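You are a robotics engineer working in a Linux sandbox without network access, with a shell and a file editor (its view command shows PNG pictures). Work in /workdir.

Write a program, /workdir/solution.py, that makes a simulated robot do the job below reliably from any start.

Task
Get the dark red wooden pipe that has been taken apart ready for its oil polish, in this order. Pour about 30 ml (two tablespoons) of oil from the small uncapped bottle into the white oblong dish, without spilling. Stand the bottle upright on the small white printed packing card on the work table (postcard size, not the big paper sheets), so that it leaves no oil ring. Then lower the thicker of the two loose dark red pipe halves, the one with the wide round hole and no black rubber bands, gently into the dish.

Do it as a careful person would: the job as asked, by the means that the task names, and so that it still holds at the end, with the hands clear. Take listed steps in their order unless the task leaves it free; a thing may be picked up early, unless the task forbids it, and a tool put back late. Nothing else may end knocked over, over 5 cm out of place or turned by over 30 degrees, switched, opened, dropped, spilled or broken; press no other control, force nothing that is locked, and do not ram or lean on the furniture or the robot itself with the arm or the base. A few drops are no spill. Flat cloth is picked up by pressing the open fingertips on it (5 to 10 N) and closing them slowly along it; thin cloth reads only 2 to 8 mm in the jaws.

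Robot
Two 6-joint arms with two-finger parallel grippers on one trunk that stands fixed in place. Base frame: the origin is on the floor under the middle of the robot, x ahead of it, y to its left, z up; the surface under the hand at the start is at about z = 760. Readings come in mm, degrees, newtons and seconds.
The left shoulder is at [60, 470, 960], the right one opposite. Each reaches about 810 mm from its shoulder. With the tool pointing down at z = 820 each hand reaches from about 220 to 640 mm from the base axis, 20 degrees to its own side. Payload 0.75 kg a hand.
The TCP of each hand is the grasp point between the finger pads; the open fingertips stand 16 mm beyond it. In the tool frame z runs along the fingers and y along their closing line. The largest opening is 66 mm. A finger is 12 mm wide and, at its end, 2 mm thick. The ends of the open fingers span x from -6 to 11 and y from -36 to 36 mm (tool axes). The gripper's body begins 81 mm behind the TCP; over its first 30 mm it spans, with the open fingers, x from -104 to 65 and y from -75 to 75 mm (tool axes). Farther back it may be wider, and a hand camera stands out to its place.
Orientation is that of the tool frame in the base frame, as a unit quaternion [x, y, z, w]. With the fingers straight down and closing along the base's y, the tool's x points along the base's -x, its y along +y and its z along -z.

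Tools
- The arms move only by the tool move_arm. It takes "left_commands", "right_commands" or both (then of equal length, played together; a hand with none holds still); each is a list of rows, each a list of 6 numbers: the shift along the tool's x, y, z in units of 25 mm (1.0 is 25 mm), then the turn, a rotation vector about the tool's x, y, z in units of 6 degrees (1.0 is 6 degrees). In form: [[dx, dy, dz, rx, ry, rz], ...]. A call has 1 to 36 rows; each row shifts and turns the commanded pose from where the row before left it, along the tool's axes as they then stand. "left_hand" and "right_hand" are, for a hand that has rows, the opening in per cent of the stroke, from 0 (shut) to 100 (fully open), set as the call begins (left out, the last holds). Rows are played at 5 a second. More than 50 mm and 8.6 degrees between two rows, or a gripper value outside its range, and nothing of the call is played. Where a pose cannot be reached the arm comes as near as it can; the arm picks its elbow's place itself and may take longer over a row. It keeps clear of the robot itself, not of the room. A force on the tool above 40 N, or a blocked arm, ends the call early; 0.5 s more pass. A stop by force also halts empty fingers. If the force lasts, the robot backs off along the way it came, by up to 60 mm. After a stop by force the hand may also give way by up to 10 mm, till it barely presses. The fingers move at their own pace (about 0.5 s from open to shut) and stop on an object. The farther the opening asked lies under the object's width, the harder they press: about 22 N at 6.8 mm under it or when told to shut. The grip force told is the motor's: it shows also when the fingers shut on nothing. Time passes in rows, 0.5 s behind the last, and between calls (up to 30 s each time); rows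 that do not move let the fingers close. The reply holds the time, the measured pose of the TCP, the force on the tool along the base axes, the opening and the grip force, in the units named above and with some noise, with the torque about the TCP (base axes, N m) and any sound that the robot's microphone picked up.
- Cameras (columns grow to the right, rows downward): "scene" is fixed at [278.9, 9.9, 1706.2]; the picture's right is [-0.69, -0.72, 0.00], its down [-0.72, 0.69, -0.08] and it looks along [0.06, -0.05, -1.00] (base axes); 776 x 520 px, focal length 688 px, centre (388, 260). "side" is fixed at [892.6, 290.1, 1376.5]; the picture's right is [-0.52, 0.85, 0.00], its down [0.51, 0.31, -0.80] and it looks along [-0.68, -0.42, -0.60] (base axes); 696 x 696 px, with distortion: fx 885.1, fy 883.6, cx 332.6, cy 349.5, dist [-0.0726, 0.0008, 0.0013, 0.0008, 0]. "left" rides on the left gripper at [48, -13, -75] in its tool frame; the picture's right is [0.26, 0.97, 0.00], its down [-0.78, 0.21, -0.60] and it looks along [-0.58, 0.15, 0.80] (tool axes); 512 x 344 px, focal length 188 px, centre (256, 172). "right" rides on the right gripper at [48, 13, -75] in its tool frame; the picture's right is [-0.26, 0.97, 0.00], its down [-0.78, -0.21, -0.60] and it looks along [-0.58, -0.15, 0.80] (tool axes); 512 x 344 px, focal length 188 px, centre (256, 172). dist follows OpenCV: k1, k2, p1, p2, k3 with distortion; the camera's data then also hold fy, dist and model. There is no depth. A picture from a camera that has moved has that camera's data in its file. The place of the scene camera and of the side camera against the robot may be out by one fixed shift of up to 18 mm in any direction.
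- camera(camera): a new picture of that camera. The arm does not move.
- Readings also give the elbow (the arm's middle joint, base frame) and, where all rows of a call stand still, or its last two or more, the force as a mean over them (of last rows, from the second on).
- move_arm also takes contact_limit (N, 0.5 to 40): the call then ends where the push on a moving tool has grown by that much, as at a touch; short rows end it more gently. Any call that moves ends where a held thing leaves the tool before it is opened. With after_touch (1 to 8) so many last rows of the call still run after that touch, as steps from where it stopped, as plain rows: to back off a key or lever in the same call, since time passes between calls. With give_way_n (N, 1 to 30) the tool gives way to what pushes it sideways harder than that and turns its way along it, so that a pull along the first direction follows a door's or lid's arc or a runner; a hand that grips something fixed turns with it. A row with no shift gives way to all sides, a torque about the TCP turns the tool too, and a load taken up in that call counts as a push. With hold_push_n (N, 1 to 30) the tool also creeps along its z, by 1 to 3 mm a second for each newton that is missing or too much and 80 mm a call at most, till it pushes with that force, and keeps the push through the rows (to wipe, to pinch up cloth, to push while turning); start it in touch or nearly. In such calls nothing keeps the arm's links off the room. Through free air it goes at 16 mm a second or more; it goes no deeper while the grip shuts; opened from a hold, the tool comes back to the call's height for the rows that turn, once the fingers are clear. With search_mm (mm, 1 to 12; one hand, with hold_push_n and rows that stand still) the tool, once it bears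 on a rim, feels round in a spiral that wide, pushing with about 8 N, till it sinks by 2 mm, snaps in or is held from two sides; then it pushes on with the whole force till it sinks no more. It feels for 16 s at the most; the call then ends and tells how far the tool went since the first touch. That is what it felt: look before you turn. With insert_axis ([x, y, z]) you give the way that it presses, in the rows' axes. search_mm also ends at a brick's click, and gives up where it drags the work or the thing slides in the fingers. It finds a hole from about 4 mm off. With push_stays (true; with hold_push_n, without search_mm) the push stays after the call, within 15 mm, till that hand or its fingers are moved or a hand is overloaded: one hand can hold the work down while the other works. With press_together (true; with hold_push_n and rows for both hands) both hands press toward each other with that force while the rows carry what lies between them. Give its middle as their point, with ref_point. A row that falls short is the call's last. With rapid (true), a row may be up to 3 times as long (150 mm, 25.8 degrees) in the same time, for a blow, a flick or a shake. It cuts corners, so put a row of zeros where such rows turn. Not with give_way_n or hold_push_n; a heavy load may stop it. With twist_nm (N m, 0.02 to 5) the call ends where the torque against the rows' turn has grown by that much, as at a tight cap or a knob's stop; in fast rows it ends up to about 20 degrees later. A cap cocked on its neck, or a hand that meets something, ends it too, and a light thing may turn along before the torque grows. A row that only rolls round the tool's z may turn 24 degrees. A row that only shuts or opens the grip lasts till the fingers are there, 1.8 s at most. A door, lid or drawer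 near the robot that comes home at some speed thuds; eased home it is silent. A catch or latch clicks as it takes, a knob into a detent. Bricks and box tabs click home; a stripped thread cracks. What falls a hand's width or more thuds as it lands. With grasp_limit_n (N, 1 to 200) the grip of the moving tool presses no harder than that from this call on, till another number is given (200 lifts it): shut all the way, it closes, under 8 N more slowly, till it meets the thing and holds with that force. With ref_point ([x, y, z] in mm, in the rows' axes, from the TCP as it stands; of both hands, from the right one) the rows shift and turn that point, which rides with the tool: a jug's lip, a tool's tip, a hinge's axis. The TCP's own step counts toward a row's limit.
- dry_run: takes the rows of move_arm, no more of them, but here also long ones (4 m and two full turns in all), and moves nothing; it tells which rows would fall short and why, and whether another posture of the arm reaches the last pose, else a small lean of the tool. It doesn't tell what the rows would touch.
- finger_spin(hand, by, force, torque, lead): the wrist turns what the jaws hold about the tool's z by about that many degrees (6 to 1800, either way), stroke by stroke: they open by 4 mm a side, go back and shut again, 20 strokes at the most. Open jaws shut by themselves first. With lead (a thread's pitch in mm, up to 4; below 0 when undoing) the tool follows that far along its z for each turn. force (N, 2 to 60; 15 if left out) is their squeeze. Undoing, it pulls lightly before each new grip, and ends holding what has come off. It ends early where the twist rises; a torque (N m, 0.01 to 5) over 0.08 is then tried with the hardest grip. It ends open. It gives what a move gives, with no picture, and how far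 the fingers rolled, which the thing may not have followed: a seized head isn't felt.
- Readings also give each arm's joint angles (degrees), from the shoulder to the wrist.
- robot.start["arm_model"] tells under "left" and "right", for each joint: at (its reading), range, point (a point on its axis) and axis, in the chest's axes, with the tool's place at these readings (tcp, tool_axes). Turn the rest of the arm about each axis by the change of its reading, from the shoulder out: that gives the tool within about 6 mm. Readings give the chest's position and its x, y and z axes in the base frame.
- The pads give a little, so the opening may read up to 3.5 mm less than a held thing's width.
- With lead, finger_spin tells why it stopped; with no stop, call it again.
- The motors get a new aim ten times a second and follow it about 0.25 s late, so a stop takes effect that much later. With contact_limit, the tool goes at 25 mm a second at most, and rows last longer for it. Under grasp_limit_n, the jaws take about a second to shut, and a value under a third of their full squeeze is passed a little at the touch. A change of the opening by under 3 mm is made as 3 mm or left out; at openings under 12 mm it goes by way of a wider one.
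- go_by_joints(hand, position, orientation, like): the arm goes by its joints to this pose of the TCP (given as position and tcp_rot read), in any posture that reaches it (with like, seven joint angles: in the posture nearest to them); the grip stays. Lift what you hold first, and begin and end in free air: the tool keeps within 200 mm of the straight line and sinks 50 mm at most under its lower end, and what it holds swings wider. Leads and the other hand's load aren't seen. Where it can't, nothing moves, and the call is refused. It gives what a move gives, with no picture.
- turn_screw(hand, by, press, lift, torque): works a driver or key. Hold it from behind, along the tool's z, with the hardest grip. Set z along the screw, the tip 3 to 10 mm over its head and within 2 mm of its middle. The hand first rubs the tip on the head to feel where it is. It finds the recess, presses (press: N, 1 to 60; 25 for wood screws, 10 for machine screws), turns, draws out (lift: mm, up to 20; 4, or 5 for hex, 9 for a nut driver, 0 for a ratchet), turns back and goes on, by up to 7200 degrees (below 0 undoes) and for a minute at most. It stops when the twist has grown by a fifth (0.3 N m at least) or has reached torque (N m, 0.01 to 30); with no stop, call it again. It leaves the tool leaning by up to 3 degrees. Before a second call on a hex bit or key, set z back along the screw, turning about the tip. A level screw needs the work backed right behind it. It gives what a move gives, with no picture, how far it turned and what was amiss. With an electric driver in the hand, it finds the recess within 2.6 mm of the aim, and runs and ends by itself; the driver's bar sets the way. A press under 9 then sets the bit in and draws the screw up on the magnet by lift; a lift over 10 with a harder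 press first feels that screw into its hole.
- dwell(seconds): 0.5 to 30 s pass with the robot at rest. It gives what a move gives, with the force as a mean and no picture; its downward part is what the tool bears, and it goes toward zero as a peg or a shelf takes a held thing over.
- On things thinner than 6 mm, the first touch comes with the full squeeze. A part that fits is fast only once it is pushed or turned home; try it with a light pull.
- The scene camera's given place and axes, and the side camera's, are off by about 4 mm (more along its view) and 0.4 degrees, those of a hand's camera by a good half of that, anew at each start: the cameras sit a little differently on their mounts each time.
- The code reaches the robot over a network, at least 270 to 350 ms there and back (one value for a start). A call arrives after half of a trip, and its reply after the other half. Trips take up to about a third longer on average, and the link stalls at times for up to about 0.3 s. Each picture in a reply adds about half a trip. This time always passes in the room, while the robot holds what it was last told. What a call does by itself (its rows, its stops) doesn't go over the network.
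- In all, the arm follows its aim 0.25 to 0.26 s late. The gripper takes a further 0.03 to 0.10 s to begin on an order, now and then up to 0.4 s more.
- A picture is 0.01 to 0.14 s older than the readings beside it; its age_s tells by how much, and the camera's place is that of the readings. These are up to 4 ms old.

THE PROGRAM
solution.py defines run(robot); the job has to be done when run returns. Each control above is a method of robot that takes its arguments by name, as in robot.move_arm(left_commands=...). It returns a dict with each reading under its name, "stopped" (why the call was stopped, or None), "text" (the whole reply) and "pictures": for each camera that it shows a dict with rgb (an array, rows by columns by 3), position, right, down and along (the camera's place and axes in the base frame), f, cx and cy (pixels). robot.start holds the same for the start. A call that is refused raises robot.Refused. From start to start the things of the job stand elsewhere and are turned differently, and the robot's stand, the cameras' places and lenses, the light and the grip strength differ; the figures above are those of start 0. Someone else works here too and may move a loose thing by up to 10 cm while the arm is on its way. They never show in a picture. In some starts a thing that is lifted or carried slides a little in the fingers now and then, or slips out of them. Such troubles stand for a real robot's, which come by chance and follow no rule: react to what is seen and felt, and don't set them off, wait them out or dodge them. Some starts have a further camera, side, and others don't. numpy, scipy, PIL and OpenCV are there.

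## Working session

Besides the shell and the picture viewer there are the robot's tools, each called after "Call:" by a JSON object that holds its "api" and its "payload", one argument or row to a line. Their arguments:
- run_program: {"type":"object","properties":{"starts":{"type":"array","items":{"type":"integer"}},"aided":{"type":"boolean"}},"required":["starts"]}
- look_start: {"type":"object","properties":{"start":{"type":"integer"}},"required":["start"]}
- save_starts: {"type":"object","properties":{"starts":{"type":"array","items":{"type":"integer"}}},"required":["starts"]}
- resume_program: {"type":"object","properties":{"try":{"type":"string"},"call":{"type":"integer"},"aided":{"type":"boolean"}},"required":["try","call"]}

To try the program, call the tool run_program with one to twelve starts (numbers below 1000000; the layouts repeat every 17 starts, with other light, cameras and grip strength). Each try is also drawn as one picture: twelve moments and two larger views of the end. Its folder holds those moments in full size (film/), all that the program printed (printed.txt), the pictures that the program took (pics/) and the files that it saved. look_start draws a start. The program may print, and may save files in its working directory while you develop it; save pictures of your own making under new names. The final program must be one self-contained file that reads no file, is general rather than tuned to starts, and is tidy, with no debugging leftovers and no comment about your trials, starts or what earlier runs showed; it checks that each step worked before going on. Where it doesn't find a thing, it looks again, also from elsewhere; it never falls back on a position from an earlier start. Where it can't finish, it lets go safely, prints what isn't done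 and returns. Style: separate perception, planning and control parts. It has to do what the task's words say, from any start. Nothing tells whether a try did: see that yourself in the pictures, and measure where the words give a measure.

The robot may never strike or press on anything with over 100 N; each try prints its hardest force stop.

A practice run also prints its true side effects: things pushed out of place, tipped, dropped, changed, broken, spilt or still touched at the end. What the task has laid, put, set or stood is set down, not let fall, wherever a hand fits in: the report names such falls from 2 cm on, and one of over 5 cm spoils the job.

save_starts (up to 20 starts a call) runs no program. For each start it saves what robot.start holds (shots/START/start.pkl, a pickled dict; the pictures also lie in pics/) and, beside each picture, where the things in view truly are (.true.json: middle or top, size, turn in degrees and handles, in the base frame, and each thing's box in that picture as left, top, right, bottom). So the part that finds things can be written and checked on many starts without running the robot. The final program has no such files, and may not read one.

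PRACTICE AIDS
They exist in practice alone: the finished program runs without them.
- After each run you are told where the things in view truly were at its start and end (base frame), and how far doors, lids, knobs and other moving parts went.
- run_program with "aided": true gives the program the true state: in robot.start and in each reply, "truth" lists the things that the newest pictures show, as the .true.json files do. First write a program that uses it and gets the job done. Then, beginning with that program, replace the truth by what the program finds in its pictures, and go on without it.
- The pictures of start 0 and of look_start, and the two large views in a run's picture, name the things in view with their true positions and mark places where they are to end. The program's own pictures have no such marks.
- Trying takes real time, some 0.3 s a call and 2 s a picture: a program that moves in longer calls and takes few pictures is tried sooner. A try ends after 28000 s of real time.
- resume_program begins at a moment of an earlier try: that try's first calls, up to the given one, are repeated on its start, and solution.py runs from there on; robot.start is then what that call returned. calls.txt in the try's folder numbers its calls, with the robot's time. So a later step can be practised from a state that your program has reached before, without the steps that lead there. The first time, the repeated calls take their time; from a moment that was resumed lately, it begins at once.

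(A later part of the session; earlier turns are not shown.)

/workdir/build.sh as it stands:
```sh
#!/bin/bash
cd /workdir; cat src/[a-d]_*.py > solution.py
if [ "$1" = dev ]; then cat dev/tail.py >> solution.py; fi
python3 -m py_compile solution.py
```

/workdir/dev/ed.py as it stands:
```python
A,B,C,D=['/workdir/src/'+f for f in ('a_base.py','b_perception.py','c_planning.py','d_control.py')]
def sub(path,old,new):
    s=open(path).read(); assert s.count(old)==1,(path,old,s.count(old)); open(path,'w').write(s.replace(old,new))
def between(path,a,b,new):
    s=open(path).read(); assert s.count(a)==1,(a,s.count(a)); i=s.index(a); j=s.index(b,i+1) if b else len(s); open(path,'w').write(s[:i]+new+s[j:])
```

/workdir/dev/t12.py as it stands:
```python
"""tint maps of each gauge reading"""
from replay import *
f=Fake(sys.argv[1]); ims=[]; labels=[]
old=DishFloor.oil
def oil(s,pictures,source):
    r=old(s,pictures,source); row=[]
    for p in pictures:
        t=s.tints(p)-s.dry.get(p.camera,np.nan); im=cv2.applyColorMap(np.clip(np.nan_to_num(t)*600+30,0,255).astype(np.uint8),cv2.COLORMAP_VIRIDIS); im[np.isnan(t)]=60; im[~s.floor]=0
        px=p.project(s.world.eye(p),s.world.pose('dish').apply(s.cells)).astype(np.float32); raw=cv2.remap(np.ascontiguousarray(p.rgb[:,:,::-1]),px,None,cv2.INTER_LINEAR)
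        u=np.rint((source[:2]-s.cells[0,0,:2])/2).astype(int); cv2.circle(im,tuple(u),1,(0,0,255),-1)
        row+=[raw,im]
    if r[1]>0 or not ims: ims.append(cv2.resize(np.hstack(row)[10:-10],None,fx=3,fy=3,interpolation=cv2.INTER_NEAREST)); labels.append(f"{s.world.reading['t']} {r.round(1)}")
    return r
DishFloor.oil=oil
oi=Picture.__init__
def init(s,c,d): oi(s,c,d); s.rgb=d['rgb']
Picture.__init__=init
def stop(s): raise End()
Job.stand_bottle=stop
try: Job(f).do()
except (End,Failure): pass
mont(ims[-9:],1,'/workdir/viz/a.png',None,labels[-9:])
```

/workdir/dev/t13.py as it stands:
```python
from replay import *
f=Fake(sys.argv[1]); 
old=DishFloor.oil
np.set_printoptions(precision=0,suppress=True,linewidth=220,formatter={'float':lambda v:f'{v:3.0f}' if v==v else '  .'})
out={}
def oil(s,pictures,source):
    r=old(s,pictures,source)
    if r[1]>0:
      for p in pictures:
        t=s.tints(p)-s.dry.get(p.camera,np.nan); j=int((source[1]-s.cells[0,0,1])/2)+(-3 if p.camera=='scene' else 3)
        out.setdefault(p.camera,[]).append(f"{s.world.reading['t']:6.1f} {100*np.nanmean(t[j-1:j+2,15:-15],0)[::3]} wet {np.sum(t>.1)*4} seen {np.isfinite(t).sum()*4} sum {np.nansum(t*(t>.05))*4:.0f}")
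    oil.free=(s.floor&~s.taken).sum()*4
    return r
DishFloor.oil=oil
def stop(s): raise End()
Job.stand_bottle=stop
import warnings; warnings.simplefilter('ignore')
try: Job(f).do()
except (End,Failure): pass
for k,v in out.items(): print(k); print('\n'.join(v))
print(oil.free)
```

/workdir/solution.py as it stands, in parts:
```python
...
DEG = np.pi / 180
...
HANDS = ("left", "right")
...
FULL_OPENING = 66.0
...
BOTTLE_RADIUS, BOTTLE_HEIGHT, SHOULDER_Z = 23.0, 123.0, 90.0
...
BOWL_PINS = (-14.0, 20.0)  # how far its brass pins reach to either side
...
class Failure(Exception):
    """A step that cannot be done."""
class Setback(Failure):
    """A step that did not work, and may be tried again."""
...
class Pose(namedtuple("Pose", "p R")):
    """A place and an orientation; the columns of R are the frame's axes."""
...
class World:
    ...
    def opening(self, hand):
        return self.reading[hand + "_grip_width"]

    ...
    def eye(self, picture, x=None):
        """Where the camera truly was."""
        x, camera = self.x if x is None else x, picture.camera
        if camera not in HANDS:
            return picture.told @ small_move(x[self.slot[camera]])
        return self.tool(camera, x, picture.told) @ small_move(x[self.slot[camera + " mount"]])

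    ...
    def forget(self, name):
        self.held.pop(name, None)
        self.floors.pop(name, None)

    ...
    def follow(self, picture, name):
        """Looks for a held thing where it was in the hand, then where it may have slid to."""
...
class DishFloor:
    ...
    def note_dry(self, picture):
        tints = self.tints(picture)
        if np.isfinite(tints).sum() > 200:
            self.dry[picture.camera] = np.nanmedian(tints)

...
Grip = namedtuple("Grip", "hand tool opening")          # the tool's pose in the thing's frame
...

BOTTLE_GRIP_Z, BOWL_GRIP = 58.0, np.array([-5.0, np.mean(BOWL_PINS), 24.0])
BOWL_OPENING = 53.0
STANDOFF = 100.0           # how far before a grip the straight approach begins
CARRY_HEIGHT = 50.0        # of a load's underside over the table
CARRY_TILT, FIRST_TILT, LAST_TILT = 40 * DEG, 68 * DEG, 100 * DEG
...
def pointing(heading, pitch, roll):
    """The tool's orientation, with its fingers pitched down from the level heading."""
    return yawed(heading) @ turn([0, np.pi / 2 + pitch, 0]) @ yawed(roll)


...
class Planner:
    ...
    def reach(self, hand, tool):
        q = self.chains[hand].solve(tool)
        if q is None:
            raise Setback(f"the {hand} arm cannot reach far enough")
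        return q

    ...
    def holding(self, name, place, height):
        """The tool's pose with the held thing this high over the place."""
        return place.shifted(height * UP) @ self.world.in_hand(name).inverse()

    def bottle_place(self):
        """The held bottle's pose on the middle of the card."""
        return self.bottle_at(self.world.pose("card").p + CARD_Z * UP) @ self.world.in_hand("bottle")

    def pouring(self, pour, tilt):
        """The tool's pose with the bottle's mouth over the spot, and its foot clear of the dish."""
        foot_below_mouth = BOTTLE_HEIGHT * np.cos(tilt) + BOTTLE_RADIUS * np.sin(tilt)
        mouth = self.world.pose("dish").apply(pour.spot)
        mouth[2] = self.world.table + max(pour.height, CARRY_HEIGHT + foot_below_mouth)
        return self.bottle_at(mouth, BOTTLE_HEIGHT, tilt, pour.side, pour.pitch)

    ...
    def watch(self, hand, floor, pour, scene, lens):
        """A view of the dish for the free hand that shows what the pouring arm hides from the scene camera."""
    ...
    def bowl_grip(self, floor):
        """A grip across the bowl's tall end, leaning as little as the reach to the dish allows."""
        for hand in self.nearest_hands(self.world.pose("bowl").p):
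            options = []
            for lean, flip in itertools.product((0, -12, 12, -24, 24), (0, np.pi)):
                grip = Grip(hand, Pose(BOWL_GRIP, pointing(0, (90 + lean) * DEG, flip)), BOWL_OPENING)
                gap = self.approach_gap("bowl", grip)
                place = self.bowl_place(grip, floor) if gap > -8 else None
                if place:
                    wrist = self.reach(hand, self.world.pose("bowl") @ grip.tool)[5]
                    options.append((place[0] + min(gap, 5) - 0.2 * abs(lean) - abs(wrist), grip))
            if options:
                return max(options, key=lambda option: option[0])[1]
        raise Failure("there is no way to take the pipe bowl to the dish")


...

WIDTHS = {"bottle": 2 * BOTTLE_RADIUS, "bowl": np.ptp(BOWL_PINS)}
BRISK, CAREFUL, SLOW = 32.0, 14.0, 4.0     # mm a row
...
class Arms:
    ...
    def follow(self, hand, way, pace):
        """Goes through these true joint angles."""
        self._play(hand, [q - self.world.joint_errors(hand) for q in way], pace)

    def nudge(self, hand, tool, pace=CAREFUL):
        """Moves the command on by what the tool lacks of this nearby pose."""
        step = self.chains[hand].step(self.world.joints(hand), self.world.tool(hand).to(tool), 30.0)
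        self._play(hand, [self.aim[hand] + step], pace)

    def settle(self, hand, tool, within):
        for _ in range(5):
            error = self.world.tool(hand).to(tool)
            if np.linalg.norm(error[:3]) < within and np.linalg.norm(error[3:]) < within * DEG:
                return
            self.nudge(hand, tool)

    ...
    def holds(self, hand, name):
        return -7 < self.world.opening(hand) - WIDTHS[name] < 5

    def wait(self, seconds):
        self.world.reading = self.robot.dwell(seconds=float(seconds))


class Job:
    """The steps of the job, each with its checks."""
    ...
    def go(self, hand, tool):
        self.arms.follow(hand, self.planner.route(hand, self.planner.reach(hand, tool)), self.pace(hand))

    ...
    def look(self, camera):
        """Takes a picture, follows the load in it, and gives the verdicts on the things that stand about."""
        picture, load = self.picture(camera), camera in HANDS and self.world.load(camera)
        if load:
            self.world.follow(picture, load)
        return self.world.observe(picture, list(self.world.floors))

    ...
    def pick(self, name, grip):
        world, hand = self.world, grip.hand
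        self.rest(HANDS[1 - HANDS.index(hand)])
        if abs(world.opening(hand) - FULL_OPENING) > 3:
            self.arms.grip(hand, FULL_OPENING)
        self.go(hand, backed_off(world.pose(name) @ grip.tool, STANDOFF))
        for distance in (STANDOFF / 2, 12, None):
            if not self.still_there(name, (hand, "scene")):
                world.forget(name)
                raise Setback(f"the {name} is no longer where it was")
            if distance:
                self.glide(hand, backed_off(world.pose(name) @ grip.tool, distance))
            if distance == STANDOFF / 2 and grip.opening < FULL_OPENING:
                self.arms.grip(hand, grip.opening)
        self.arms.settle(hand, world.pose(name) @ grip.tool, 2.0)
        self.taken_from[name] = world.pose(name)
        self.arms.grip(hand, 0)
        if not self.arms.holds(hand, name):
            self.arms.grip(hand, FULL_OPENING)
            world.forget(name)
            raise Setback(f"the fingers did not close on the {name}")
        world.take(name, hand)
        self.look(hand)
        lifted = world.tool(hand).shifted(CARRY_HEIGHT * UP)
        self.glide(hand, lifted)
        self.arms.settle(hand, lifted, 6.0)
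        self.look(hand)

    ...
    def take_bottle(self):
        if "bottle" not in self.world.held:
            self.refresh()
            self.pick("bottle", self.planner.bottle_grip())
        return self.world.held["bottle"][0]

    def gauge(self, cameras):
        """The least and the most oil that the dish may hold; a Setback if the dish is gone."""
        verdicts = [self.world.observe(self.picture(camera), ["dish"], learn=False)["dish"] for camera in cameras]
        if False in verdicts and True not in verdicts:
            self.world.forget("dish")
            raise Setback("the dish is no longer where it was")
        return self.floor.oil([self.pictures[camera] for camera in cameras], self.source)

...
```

View /workdir/viz/a.png

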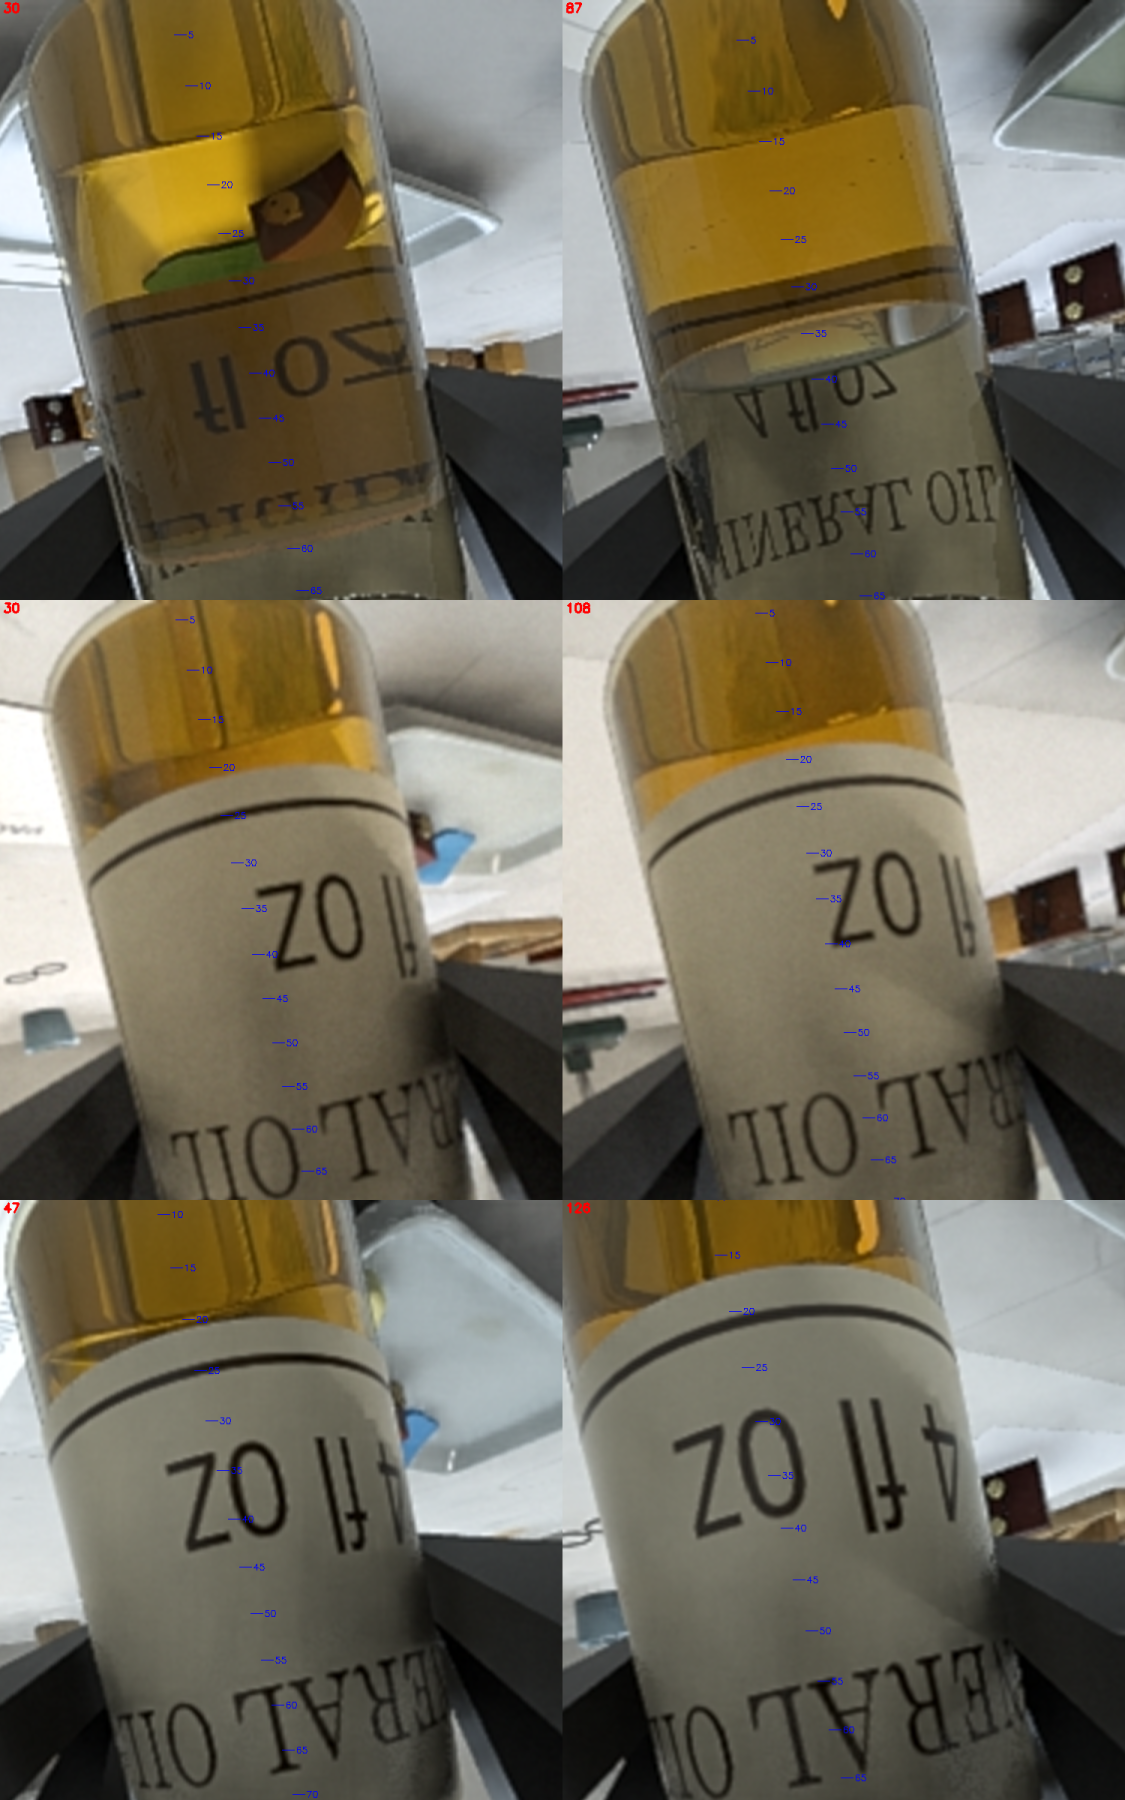

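```bash
cd /workdir/dev && python3 t12.py 009_start7; python3 t13.py 009_start7 | grep -v "wet 0 " | cut -c1-200;  python3 t13.py 009_start3 | grep -v "wet 0 " | cut -c1-200 | head -16
```

```text
The dish holds about 28 ml of oil.
The dish holds about 28 ml of oil.
scene
  98.4 [ -2  -1   0   .   6  -0   .   .   .   .   .   .   0   1  -0  -2  -3   0  13  15  14   5  -4  -3  -3  -3  -3  -2  -3  -2  -2  -1  -0   1] wet 492 seen 7548 sum 85
 101.8 [ -2  -1   1   .   3  -1   .   .   .   .   .   .   0   9  22  21  23  22  21  23  21  21  20  17  -0  -1  -2  -3  -2  -2  -3  -2  -2  -1] wet 2424 seen 7424 sum 515
 104.6 [ -2  -1   2   .   4   .   .   .   .   .   .   .  23  20  21  19  21  24  21  20  19  18  19  18  16  14   5  -2  -2  -3  -1  -1  -1   0] wet 2692 seen 7196 sum 534
 107.5 [ -1  -1   0   .   .   .   .   .   .   .   .   .  21  19  21  21  21  22  22  20  21  20  19  17  17  18  15  15  12  -0  -2  -1  -1   0] wet 3044 seen 7184 sum 591
 110.2 [ -2  -0   1   .   5   .   .   .   .   .   .  25  22  24  22  20  20  20  20  21  21  21  19  19  18  17  18  17  16  13   3  -1  -1   0] wet 3304 seen 7348 sum 661
 113.0 [ -3  -0  -1   .   4   1   .   .   .   .   .   .  24  22  23  21  24  22  20  22  22  20  20  23  19  19  19  18  17  16  15   8  -1  -0] wet 3480 seen 7252 sum 717
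 115.8 [ -2  -2  -0   .   4  11   .   .   .   .   .   .  26  24  25  24  21  25  23  25  22  24  23  20  22  20  20  19  18  17  17  17   8  -0] wet 4144 seen 7384 sum 880
 118.7 [ -3  -1   1   .  22  19   .   .   .   .   .   .  25  24  24  23  23  26  25  24  22  23  22  22  21  21  20  20  20  20  19  18  18  23] wet 5124 seen 7428 sum 1074
 133.1 [  6  10  15   .  19  12  13  14  14  13  14  13  14  13  12  11  12  12  12  12  10  13  11  12  11  11  12  11  10  12  11  12  11  10] wet 10480 seen 12396 sum 1405
left
  98.4 [  .   .   .   .   .   .   .   .   .   .   .   .   .   .   .   .   .   .   .  20  22  17   2  -5  -5  -4  -4  -4   .  -4  -4  -3  -3  -4] wet 544 seen 3104 sum 109
 101.8 [  .   .   .   .   .   .   .   .   .   .   .   .   .   .   .   .   .  24  24  23  21  19  16   8  -3  -5  -5  -4  -4  -3  -3  -3  -3  -4] wet 1648 seen 4348 sum 320
 104.6 [  .   .   .   .   .   .   .   .   .   .   .   .   .   .  23  24  24  24  23  24  23  22  20  19  17  13   3  -4  -4  -4  -3  -3  -3  -3] wet 3384 seen 6008 sum 689
 107.5 [  .   .   .   .   .   .   .   .   .   .   .   .   .   .  23  23  24  23  24  24  23  22  22  20  19  18  17  14   8  -2  -3  -3  -3  -3] wet 3860 seen 6080 sum 776
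 110.2 [  .   .   .   .   .   .   .   .   .   .   .   .   .   .  24  24  25  24  23  24  23  23  22  22  20  20  19  18  16  11   1  -3  -3  -3] wet 4240 seen 6116 sum 877
 113.0 [  .   .   .   .   .   .   .   .   .   .   .  24  25  27  27  26  26  26  26  25  25  24  24  23  22  21  20  19  19  17  13   8  -2  -3] wet 5992 seen 7820 sum 1293
 115.8 [  .   .   .   .   .   .   .   .   .   .   .  22  25  27  27  27  27  27  27  26  26  25  25  23  23  21  22  22  21  20  18  14  10  -2] wet 6692 seen 7984 sum 1476
 118.7 [  .   .   .   .   .   .   .   .   .   .   .  24  27  27  27  26  26  27  28  27  27  27  25  24  23  22  22  23  23  23  22  21  22   4] wet 7576 seen 8176 sum 1698
 133.1 [  .   .   .   .   .   .  14  14  14  14  15  14  13  14  13  13  12  12  13  12  12  12  12  12  12  11  11  12  12  12  12  12  10   3] wet 9660 seen 10912 sum 1294
13352
The dish holds about 27 ml of oil.
scene
 101.7 [  .   .   .   .   .   .   .   .   4   4   4   5   .   .   .   .   .   .  21  19  15  -0  -4  -4  -4  -5  -5  -5  -5  -4  -4  -4  -3  -2] wet 400 seen 9264 sum 78
 104.7 [  .   .   .   .   .   .   .   .   .   5   5   4   .   .   .   .   .   .   .  22  21  20  18  13  -5  -5  -5  -5  -5  -4  -5  -5  -4  -2] wet 1940 seen 9044 sum 389
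 107.4 [  .   .   .   .   .   .   .   .   .   5   7  19   .   .   .   .   .   .   .  23  21  20  18  16  13   9  -4  -4  -5  -4  -4  -5  -3  -2] wet 3316 seen 9100 sum 625
 110.2 [  .   .   .   .   .   .   .   .   .   .  24  24   .   .   .   .   .   .  25  23  21  20  20  19  15  14  13  12   5  -5  -4  -3  -3  -2] wet 4604 seen 9136 sum 888
 113.1 [  .   .   .   .   .   .   .   .   .  23  26  26   .   .   .   .   .   .  25  24  22  21  20  19  18  15  16  14  12   9  -4  -4  -3  -3] wet 5616 seen 9272 sum 1116
 115.8 [  .   .   .   .   .   .   .   .   .   .  27  27   .   .   .   .   .  24  25  24  23  21  19  19  18  17  16  15  14  14  10  -2  -4  -2] wet 6464 seen 9196 sum 1278
 118.3 [  .   .   .   .   .   .   .   .   .   .  25  27   .   .   .   .   .   .  24  24  23  21  20  20  18  17  17  16  14  14  13  11  -2  -2] wet 7164 seen 9076 sum 1388
 133.5 [  6  11   .  15  12  13  14  14  15  15  16  16  15  14  13  12  11  10  10  10  10  10   9  10  10   9   9   9  10   9  10   9   9   6] wet 6772 seen 13112 sum 1294
 140.7 [  .   .   .   .   .   .   .   .   .   .   .   .   .   .   .   .  10  10  10   9  10   9   9   8   8   8   7   6   7   8   7   7   7   3] wet 1340 seen 8452 sum 645
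 151.8 [  .   .   .   .   .   .   .   .  15  15  16  15   .   .   .   .   .  11  10   9  10   9   9   8   8   6   6   7   7   7   7   8   7   5] wet 1992 seen 9436 sum 759
 154.5 [  .   .   .   .   .   .   .   .   .   .  16  16   .   .   .   .   .  10   9   9   9   8   8   7   7   7   7   7   6   7   7   7   7   5] wet 1948 seen 9264 sum 738
 157.1 [  .   .   .   .   .   .   .   .   .   .   .  27   .   .   .   .   .   .  23  22  21  21  19  18  17  15  14  14  12  11  11  10  10  12] wet 7752 seen 9008 sum 1375
 169.8 [  6  11   .  18  13  12  14  14  14  16  16  16  15  15  14  12  11  11  10  10  10  10  10   9  10   9  10  10  10  11  10   9   9   6] wet 8096 seen 13104 sum 1341
left
```

View /workdir/viz/a.png

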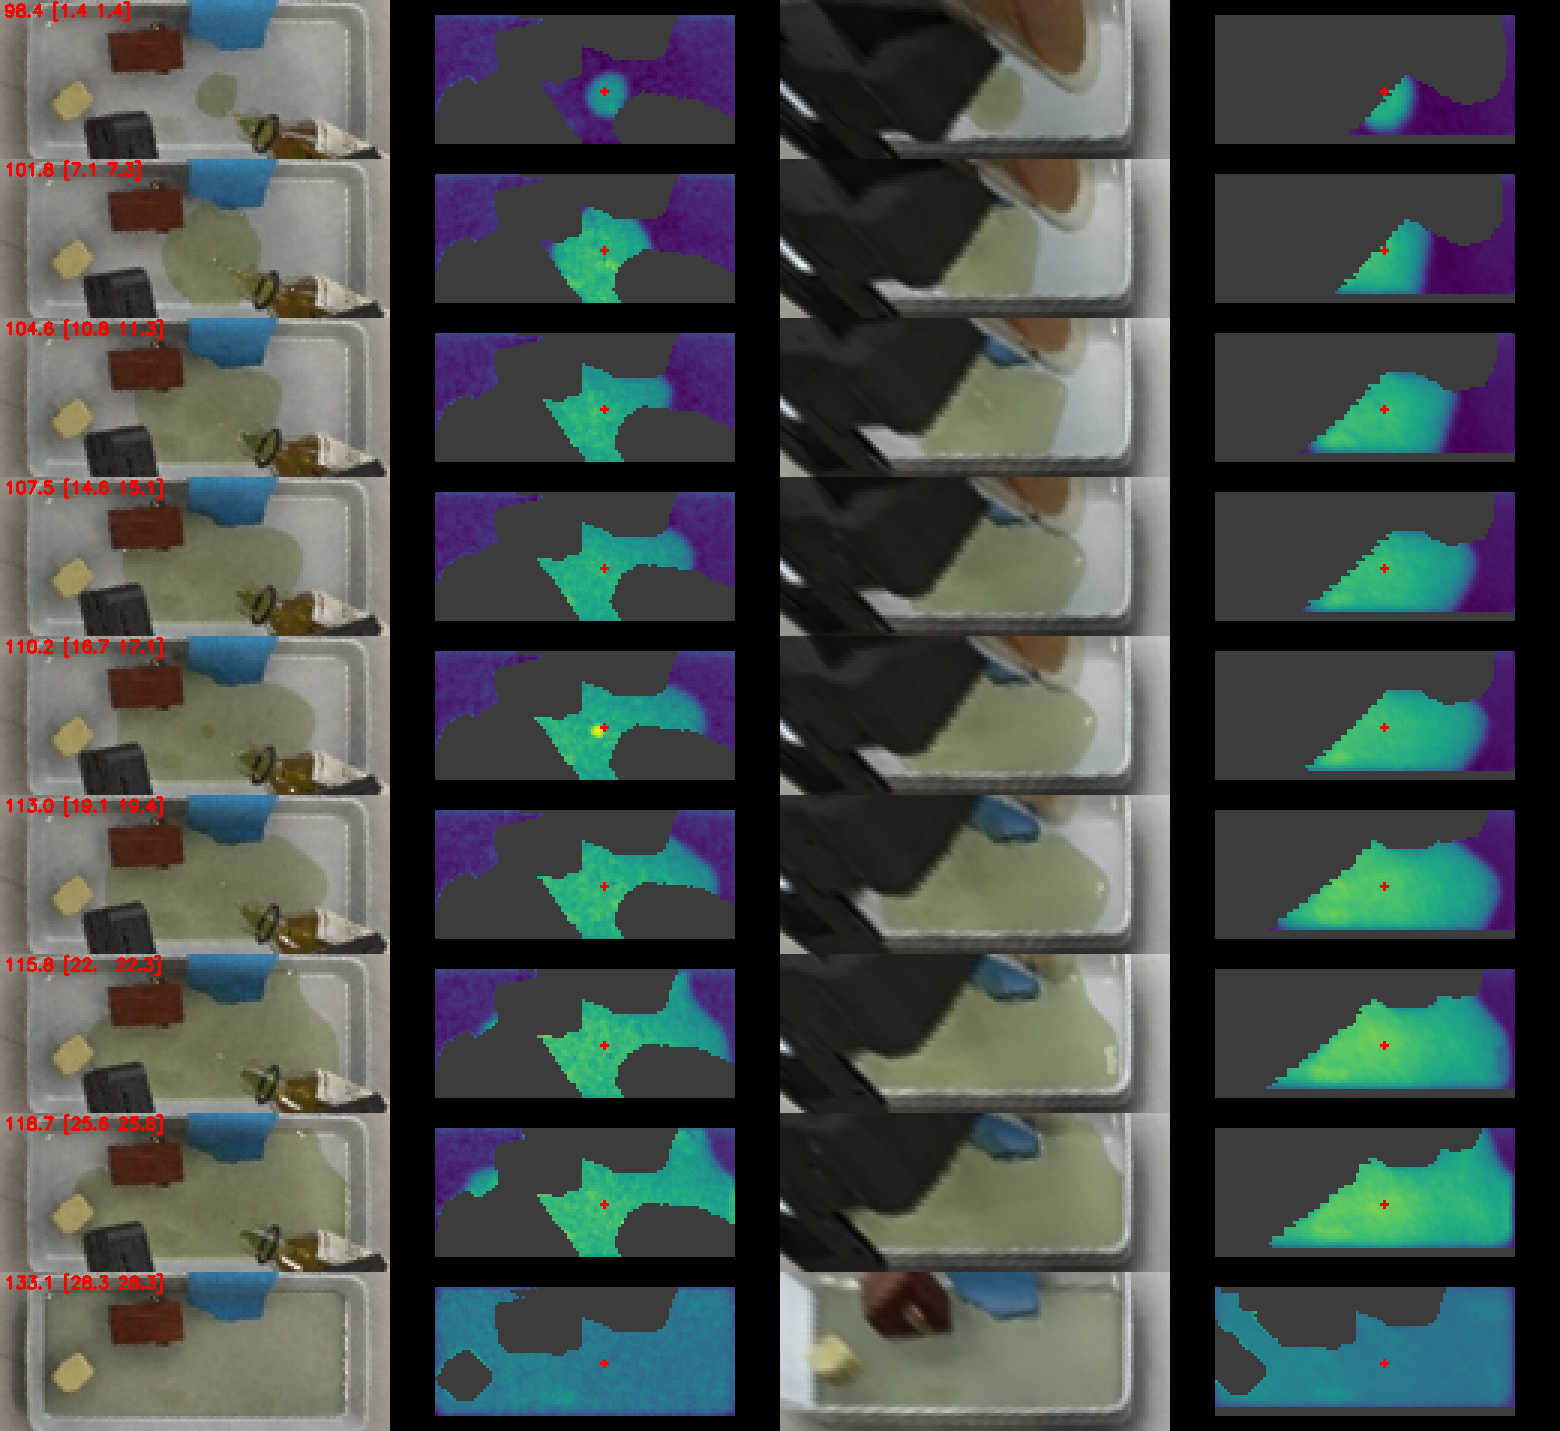

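```bash
cd /workdir/dev && cp -r ../src /tmp/src_v2 && python3 - <<'E'
from ed import *
sub(C,'''BOTTLE_GRIP_Z, BOWL_GRIP = 58.0, np.array([-5.0, np.mean(BOWL_PINS), 24.0])
BOWL_OPENING = 53.0
''','''BOTTLE_GRIP_Z, BOWL_GRIP = 58.0, np.array([-11.5, 0.0, 24.0])
BOWL_OPENING = 47.0
FINGER_MIDDLE = np.array([2.5, 0.0, 0.0])
''')
sub(C,'''                grip = Grip(hand, Pose(BOWL_GRIP, pointing(0, (90 + lean) * DEG, flip)), BOWL_OPENING)
''','''                tool = Pose(BOWL_GRIP, pointing(0, (90 + lean) * DEG, flip)) @ Pose(-FINGER_MIDDLE, np.eye(3))
                grip = Grip(hand, tool, BOWL_OPENING)
''')
sub(D,'''WIDTHS = {"bottle": 2 * BOTTLE_RADIUS, "bowl": np.ptp(BOWL_PINS)}''','''WIDTHS = {"bottle": (39.0, 50.0), "bowl": (20.0, 38.0)}      # what the jaws may read on each thing''')
sub(D,'''        return -7 < self.world.opening(hand) - WIDTHS[name] < 5''','''        return WIDTHS[name][0] < self.world.opening(hand) < WIDTHS[name][1]''')
sub(D,'''            self.arms.grip(hand, FULL_OPENING)
            world.forget(name)
            raise Setback(f"the fingers did not close''','''            self.arms.grip(hand, grip.opening)
            world.forget(name)
            raise Setback(f"the fingers did not close''')
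E
cat > calib.py <<'E'

def _pour_oil(self):
    world, planner, hand = self.world, self.planner, self.take_bottle()
    watcher = HANDS[1 - HANDS.index(hand)]
    pour = planner.pour(self.floor, self.pictures["scene"])
    self.source, cameras = pour.spot, ["scene", watcher]
    self.go(watcher, planner.watch(watcher, self.floor, pour, self.pictures["scene"], self.pictures[watcher]))
    self.look(watcher); self.floor.note_dry(self.pictures[watcher])
    aside = planner.holding("bottle", planner.bottle_place(), CARRY_HEIGHT)
    self.go(hand, aside); self.arms.wait(3); self.look(hand); self.gauge(cameras)
    def stage(tilts,hold):
        self.go(hand, planner.pouring(pour, CARRY_TILT))
        self.arms.follow(hand, [planner.reach(hand, planner.pouring(pour, t)) for t in np.linspace(CARRY_TILT, 75 * DEG, 4)[1:]], CAREFUL)
        self.arms.settle(hand, planner.pouring(pour, 75 * DEG), 4.0)
        for t in tilts:
            self.arms.nudge(hand, planner.pouring(pour, t*DEG)); m=self.gauge(cameras)
            if hold and m[0]>hold: break
        self.arms.follow(hand, [planner.reach(hand, planner.pouring(pour._replace(height=pour.height + 10), tilt)) for tilt in (FIRST_TILT, CARRY_TILT)], 2 * CAREFUL)
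        self.gauge(cameras); self.go(hand, aside); self.arms.wait(2); self.gauge(cameras); self.look(hand); self.arms.wait(10); m=self.gauge(cameras)
        print('stage',round(float(t),1),m,len(self.robot.log))
        return t
    t=stage(np.arange(76,95,1.5),3)
    for k in range(7):
        t+=1.2; stage([t-3,t,t],0)
    raise Failure('calibrated')
Job.pour_oil=_pour_oil
E
cd .. && ./build.sh dev && cat dev/calib.py >> solution.py && cp -r src /tmp/src_cal
```

```text
(no output)
```

Call:
{"api": "run_program", "payload": {
  "starts": [7,2]
}}

```text
start 7: the program ran to its end; ended at 511 s after 242 calls; force stops 0; side effects: none; picture: runs/010_start7/film.png
truly, at the start (base frame, mm): bottle of mineral oil middle [384.0, -52.0, 821.0], turned 130.0 degrees; oblong dish middle [485.0, 60.0, 768.0], turned -90.0 degrees; packing card middle [482.0, -154.0, 761.0], turned -17.0 degrees; padauk pipe bowl middle [358.0, 128.0, 777.0], turned 108.0 degrees; padauk pipe stem middle [507.0, 25.0, 775.0], turned 84.0 degrees; pat of beeswax middle [472.0, -22.0, 768.0], turned -127.0 degrees; blue polishing cloth middle [537.0, 82.0, 772.0], its own corners [[508.0, 103.0, 767.0], [517.0, 55.0, 770.0], [563.0, 63.0, 764.0], [558.0, 111.0, 767.0]], 94% lying open; lid middle [540.0, -300.0, 767.0], turned -90.0 degrees; bloodwood pipe stem middle [679.0, 187.0, 794.0], turned -27.0 degrees; bloodwood pipe bowl middle [679.0, 187.0, 778.0], turned -27.0 degrees; rubber ring middle [693.0, 196.0, 785.0]
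truly, at the end (base frame, mm): bottle of mineral oil middle [383.0, -51.0, 821.0], turned 133.0 degrees; oblong dish middle [485.0, 60.0, 768.0], turned -90.0 degrees; packing card middle [482.0, -154.0, 761.0], turned -17.0 degrees; padauk pipe bowl middle [358.0, 128.0, 777.0], turned 108.0 degrees; lid middle [540.0, -300.0, 767.0], turned -90.0 degrees
stage 83.5 [10.1 10.2] 70
stage 84.7 [17.8 17.9] 93
stage 85.9 [26.6 26.7] 116
stage 87.1 [23.3 23.3] 139
stage 88.3 [28.2 28.2] 162
stage 89.5 [29.6 29.6] 185
stage 90.7 [30.6 30.6] 208
stage 91.9 [30.9 30.9] 231
Stopped, as calibrated. Not done: pour the oil; stand the bottle on the card; lower the pipe bowl into the dish.

start 2: the program ran to its end; ended at 319 s after 146 calls; force stops 0; side effects: oil bottle tipped; spilled 10 ml or g; dish was pushed out of place; oil bottle was dropped, not set down; something was spilt; picture: runs/010_start2/film.png
truly, at the start (base frame, mm): bottle of mineral oil middle [396.0, -61.0, 821.0], turned 159.0 degrees; oblong dish middle [435.0, 110.0, 768.0], turned -90.0 degrees; packing card middle [479.0, -111.0, 761.0], turned -84.0 degrees; padauk pipe bowl middle [303.0, 154.0, 777.0], turned 161.0 degrees; pat of beeswax middle [422.0, 28.0, 768.0], turned -127.0 degrees; lid middle [490.0, -250.0, 767.0], turned -90.0 degrees; padauk pipe stem middle [457.0, 75.0, 775.0], turned 84.0 degrees; blue polishing cloth middle [487.0, 132.0, 772.0], its own corners [[458.0, 153.0, 767.0], [467.0, 105.0, 770.0], [513.0, 113.0, 764.0], [508.0, 161.0, 767.0]], 94% lying open; paper towel middle [665.0, 35.0, 760.0], its own corners [[525.0, 285.0, 761.0], [525.0, -215.0, 762.0], [805.0, -215.0, 763.0], [805.0, 285.0, 760.0]], 100% lying open;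 bloodwood pipe stem middle [629.0, 237.0, 794.0], turned -27.0 degrees; rubber ring middle [630.0, 220.0, 785.0]; bloodwood pipe bowl middle [629.0, 237.0, 778.0], turned -27.0 degrees; lid middle [685.0, -275.0, 780.0], turned -78.0 degrees; tin of paste wax middle [685.0, -275.0, 770.0], turned -78.0 degrees; rubber ring middle [709.0, -14.0, 762.0]
truly, at the end (base frame, mm): bottle of mineral oil middle [240.0, -411.0, 782.0], turned 87.0 degrees; oblong dish middle [358.0, 346.0, 768.0], turned -102.0 degrees; packing card middle [479.0, -111.0, 761.0], turned -84.0 degrees; padauk pipe bowl middle [303.0, 154.0, 777.0], turned 161.0 degrees; lid middle [490.0, -250.0, 767.0], turned -90.0 degrees; padauk pipe stem middle [367.0, 419.0, 775.0], turned 59.0 degrees; blue polishing cloth middle [415.0, 372.0, 771.0], its own corners [[403.0, 406.0, 766.0], [384.0, 360.0, 766.0], [425.0, 341.0, 767.0], [446.0, 384.0, 765.0]], 91% lying open; pat of beeswax middle [326.0, 265.0, 768.0], turned -143.0 degrees; bar of buffing compound middle [670.0, -390.0, 771.0], turned -76.0 degrees; lid middle [685.0, -275.0, 780.0], turned -78.0 degrees; tin of paste wax middle [685.0, -275.0, 770.0], turned -78.0 degrees; yellow rag middle [651.0, -536.0, 762.0], its own corners [[581.0, -483.0, 762.0], [596.0, -604.0, 761.0], [717.0, -585.0, 765.0], [698.0, -467.0, 763.0]], 95% lying open; bloodwood pipe stem middle [629.0, 237.0, 794.0], turned -27.0 degrees; bloodwood pipe bowl middle [629.0, 237.0, 778.0], turned -27.0 degrees; rubber ring middle [630.0, 220.0, 785.0]
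stage 91.0 [8.5 8.6] 84
Trying again, as the dish is no longer where it was.
Trying again, as the dish is no longer where it was.
Trying again, as the dish is no longer where it was.
Stopped, as the dish is nowhere to be seen standing on the table. Not done: pour the oil; stand the bottle on the card; lower the pipe bowl into the dish.
The hands could not be cleared away, as the bottle slipped out of the fingers.
```

```bash
cd /workdir && grep -n "" runs/010_start2/dbg.txt | sed -n '85,200p' | cut -c1-175 | grep -v "^[0-9]*:oil"
```

```text
86:nudge: r t=118.7 p=[378.8 181.2  92.6] lack=[ 0.  -0.6 -0.9] 0.2d q=[ 64.  56.  66.  -1. -15. 101.] F=[1.6, 4.7, -11.7] w=43.9 tilt=89.6
87:observe: #69 scene dish+[439.1 111.2] z=762.0
88:observe: #70 left dish+[439.1 111.2] off=[ 0.7  0.7 -1.  -2.3  0.8  2.2] z=762.0
90:nudge: r t=121.5 p=[379.  181.5  95. ] lack=[ 0.5 -0.5 -1.2] 0.4d q=[ 64.  56.  66.  -1. -15. 102.] F=[4.3, 9.8, -8.9] w=43.9 tilt=91.1
91:observe: #72 scene dish+[439.1 111.2] z=762.0
92:observe: #73 left dish+[439.1 111.2] off=[ 0.7  0.7 -1.  -2.3  0.8  2.2] z=762.0
94:follow: 2 r t=126.3 p=[388.2 153.   95.8] lack=[ 1.2 -1.7  5.6] 0.6d q=[ 62.  52.  73.   0. -13.  44.] F=[11.9, 21.6, -11.3] w=43.9
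95:observe: #75 scene dish+[439.1 111.2] z=762.0
96:observe: #76 left dish+[439.1 111.2] off=[ 0.7  0.7 -1.  -2.3  0.8  2.2] z=762.0
98:follow: 1 r t=133.2 p=[ 476.4 -112.1   95. ] lack=[ 2.  -3.3  3.9] 0.7d q=[ 41.  30. 116.   1. -28.   1.] F=[12.1, 10.8, -11.0] w=43.9
99:observe: #79 scene dishX z=762.0
100:observe: #80 left dish+[439.1 111.2] off=[ 0.7  0.7 -1.  -2.3  0.8  2.2] z=762.0
102:follow: #81 bottle True slide=[-14.3   1.1   4.5] [ 0.3  4.  -0.8]
103:observe: #81 right bowl. dish. card. off=[ 1.7 -0.1 -0.  -3.5 -2.6  3.3] z=762.0
104:observe: #83 scene dishX z=762.0
105:observe: #84 left dish+[439.1 111.2] off=[ 0.7  0.7 -1.  -2.3  0.8  2.2] z=762.0
107:follow: 1 r t=156.4 p=[390.2 149.8  97.8] lack=[-0.8  1.4  3.6] 0.9d q=[ 62.  51.  74.   1. -13.  43.] F=[-12.1, -20.6, 4.5] w=43.9
108:follow: 3 r t=160.5 p=[377.1 171.9  82. ] lack=[-1.3  2.5  5.3] 1.0d q=[ 64.  56.  69.   0. -16.  82.] F=[-10.3, -19.4, 7.3] w=43.9
109:nudge: r t=161.8 p=[375.7 174.4  84.7] lack=[ 0.  -0.   2.5] 0.3d q=[ 64.  56.  69.   0. -16.  82.] F=[-6.7, -14.1, 5.1] w=43.9 tilt=75.0
110:nudge: r t=164.1 p=[377.2 181.5  95. ] lack=[ 1.3 -1.2 -3.9] 0.6d q=[ 64.  56.  67.  -1. -15. 100.] F=[-11.0, -15.8, 6.2] w=43.9 tilt=89.5
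111:observe: #89 scene dishX z=762.0
112:observe: #90 left dish. off=[ 0.7  0.7 -1.  -2.3  0.8  2.2] z=762.0
113:follow: 1 l t=169.6 p=[340.1 400.  299.1] lack=[-0.1 -0.5  2.9] 0.7d q=[ 14. -13. 105.   1.  89.  -1.] F=[-11.9, 2.6, -8.5] w=66.0
114:observe: #92 scene bowl. card+[ 483.7 -110.6] z=762.0
115:discover: dish scene False
116:follow: 1 r t=183.0 p=[ 332.7 -399.9  185.9] lack=[ 0.1 -1.7  1.2] 1.1d q=[ 14. -32. 167.  -3. -19.   5.] F=[14.6, 4.9, -6.8] w=43.9
117:observe: #96 scene dish+[441.6  97.4] z=762.0
118:discover: dish scene True
119:pour: [61.  4.  4.] side 1 pitch 18 h 106
120:watch: [250.2 275.4 923.9]
121:follow: 1 l t=190.4 p=[250.6 276.  162. ] lack=[-0.5 -0.7  1.9] 0.4d q=[ 45. -32. 162.   3.   0.  -3.] F=[10.1, -10.4, -0.2] w=66.0
122:observe: #98 left bowl+[304.9 153.8] card. dish+[441.3  96.9] off=[ 0.8  0.8 -1.1 -2.3  0.8  2.4] z=761.9
123:follow: 1 r t=197.6 p=[ 478.3 -117.9   98.7] lack=[-0.4  1.9  0.2] 0.5d q=[ 40.  29. 116.  -0. -29.   1.] F=[-10.9, -8.8, 5.0] w=43.9
124:follow: #101 bottle True slide=[-14.2   1.    4.5] [ 0.3  3.8 -0.8]
125:observe: #101 right bowl. card. dish. off=[ 1.7 -0.1  0.1 -3.5 -2.6  3.3] z=761.9
126:observe: #102 scene dish+[441.3  96.9] z=761.9
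127:observe: #103 left dish+[441.3  96.9] off=[ 0.8  0.8 -1.1 -2.3  0.8  2.4] z=761.9
129:follow: 1 r t=210.4 p=[402.2 184.1 102.2] lack=[-6.2  2.3 -0.7] 0.6d q=[62. 57. 60.  1. -6. 43.] F=[-13.7, -23.7, 6.0] w=43.5
130:follow: 3 r t=214.5 p=[384.1 207.3  83.9] lack=[-1.9  2.2  5.3] 0.9d q=[64. 63. 54.  0. -8. 82.] F=[-14.0, -25.6, 7.1] w=43.5
131:nudge: r t=216.2 p=[382.2 210.   87.2] lack=[-0.  -0.5  2.1] 0.5d q=[65. 63. 53.  2. -8. 81.] F=[-1.6, -1.7, -8.1] w=43.5 tilt=75.0
132:nudge: r t=217.4 p=[381.9 210.7  90.4] lack=[ 0.3 -0.7  0.2] 0.3d q=[65. 63. 54.  0. -8. 83.] F=[14.5, 24.5, -11.9] w=43.5 tilt=75.9
133:observe: #108 scene dishX z=761.9
134:observe: #109 left dish. off=[ 0.8  0.8 -1.1 -2.3  0.8  2.4] z=761.9
135:follow: 1 l t=223.1 p=[340.2 399.5 300.4] lack=[-0.2 -0.   1.5] 0.7d q=[ 14. -13. 104.   1.  89.  -1.] F=[-12.5, 2.6, -8.8] w=66.0
136:observe: #111 scene bowl. card+[ 483.3 -111.1] z=761.9
137:discover: dish scene False
138:follow: 1 r t=236.4 p=[ 332.9 -398.8  186. ] lack=[-0.1 -2.6  1.1] 0.9d q=[ 14. -32. 167.  -1. -18.   2.] F=[16.0, 3.4, -7.7] w=40.5
139:observe: #115 scene dish+[423.6 154.7] z=761.9
140:discover: dish scene True
141:pour: [11.  8.  4.] side 1 pitch 18 h 133
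142:watch: [234.4 332.3 926.8]
143:follow: 1 l t=243.6 p=[235.3 332.2 164.8] lack=[-0.9  0.1  2. ] 0.6d q=[ 38. -50. 169.   0.  12. -45.] F=[9.8, -6.8, 3.5] w=66.0
144:observe: #117 left bowl+[304.5 153.5] card. dish+[423.4 154.6] off=[ 1.   0.8 -1.  -2.4  0.8  2.2] z=762.0
145:follow: 1 r t=250.8 p=[ 477.8 -117.4  102.3] lack=[-0.3  1.2 -3.3] 0.4d q=[ 40.  28. 117.   0. -29.   1.] F=[-9.5, -9.9, 7.7] w=40.5
146:follow: #120 bottle True slide=[-14.2   1.1   4.4] [ 0.3  3.9 -0.8]
147:observe: #120 right bowl. card. dish. off=[ 1.7 -0.2  0.2 -3.5 -2.6  3.3] z=762.0
148:observe: #121 scene dish+[423.4 154.6] z=762.0
149:observe: #122 left dish+[423.4 154.6] off=[ 1.   0.8 -1.  -2.4  0.8  2.2] z=762.0
151:follow: 1 r t=263.6 p=[375.9 188.4  97.1] lack=[-4.1  3.8  4.4] 1.0d q=[64. 56. 63.  1. -7. 43.] F=[-13.3, -26.1, 6.1] w=40.1
152:follow: 3 r t=267.7 p=[358.9 212.9 108.8] lack=[-1.6  1.9  7.4] 1.3d q=[66. 59. 57. -2. -7. 83.] F=[1.3, 0.7, -10.5] w=39.8
153:nudge: r t=268.9 p=[357.8 215.  118.6] lack=[-0.5 -0.3 -2.4] 0.4d q=[66. 58. 57.  0. -7. 82.] F=[4.7, 8.8, -8.8] w=39.8 tilt=75.3
154:nudge: r t=270.2 p=[356.9 215.7 120.4] lack=[ 0.3 -0.4 -2.8] 0.5d q=[66. 58. 57. -2. -8. 86.] F=[2.2, 6.4, -9.7] w=39.8 tilt=76.2
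155:observe: #127 scene dishX z=762.0
156:observe: #128 left dish. off=[ 1.   0.8 -1.  -2.4  0.8  2.2] z=762.0
157:follow: 1 l t=275.5 p=[339.3 399.1 300.3] lack=[0.7 0.4 1.7] 0.9d q=[ 14. -13. 104.   1.  89.  -1.] F=[-12.7, 2.6, -9.1] w=66.0
158:observe: #130 scene bowl. card+[ 483.  -111.3] z=762.0
159:discover: dish scene False
160:follow: 1 r t=289.1 p=[ 331.6 -399.5  185.7] lack=[ 1.3 -2.   1.4] 1.3d q=[ 13. -33. 167.  -5. -18.   6.] F=[13.8, 4.4, -5.4] w=39.8
161:discover: dish scene False
162:follow: 1 l t=293.9 p=[353.  126.3 283.1] lack=[-1.3 -3.5  1.5] 0.5d q=[50. 12. 79.  0. 80. -0.] F=[-11.5, 13.7, -6.2] w=66.0
163:discover: dish left False
164:follow: 1 l t=298.1 p=[298.1 186.5 240.5] lack=[ 0.4 -0.3  1.9] 0.5d q=[ 50. -13. 120.  -0.  45.   0.] F=[11.5, -10.0, 3.6] w=66.0
165:discover: dish left False
166:follow: 1 l t=301.9 p=[291.7 270.7 282.6] lack=[0.7 0.1 2. ] 0.4d q=[ 40. -16. 111.   0.  75.  -0.] F=[0.6, -1.5, -9.6] w=66.0
167:discover: dish left False
168:follow: 1 l t=305.7 p=[228.9 323.8 241.1] lack=[0.6 0.9 1.3] 0.4d q=[ 41. -44. 142.   0.  55.   0.] F=[10.1, -5.9, 6.5] w=66.0
169:discover: dish left False
170:follow: 1 l t=310.8 p=[369.1  28.8 242. ] lack=[ 1.  -2.4  0.3] 0.3d q=[55. 18. 81.  0. 53.  0.] F=[-10.6, 16.4, -4.8] w=66.0
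171:discover: dish left False
172:follow: 1 l t=315.9 p=[341.9 401.  298.9] lack=[-1.9 -1.5  3.1] 0.7d q=[ 13. -13. 104.   1.  89.  -1.] F=[14.1, -4.6, 5.9] w=66.0
```

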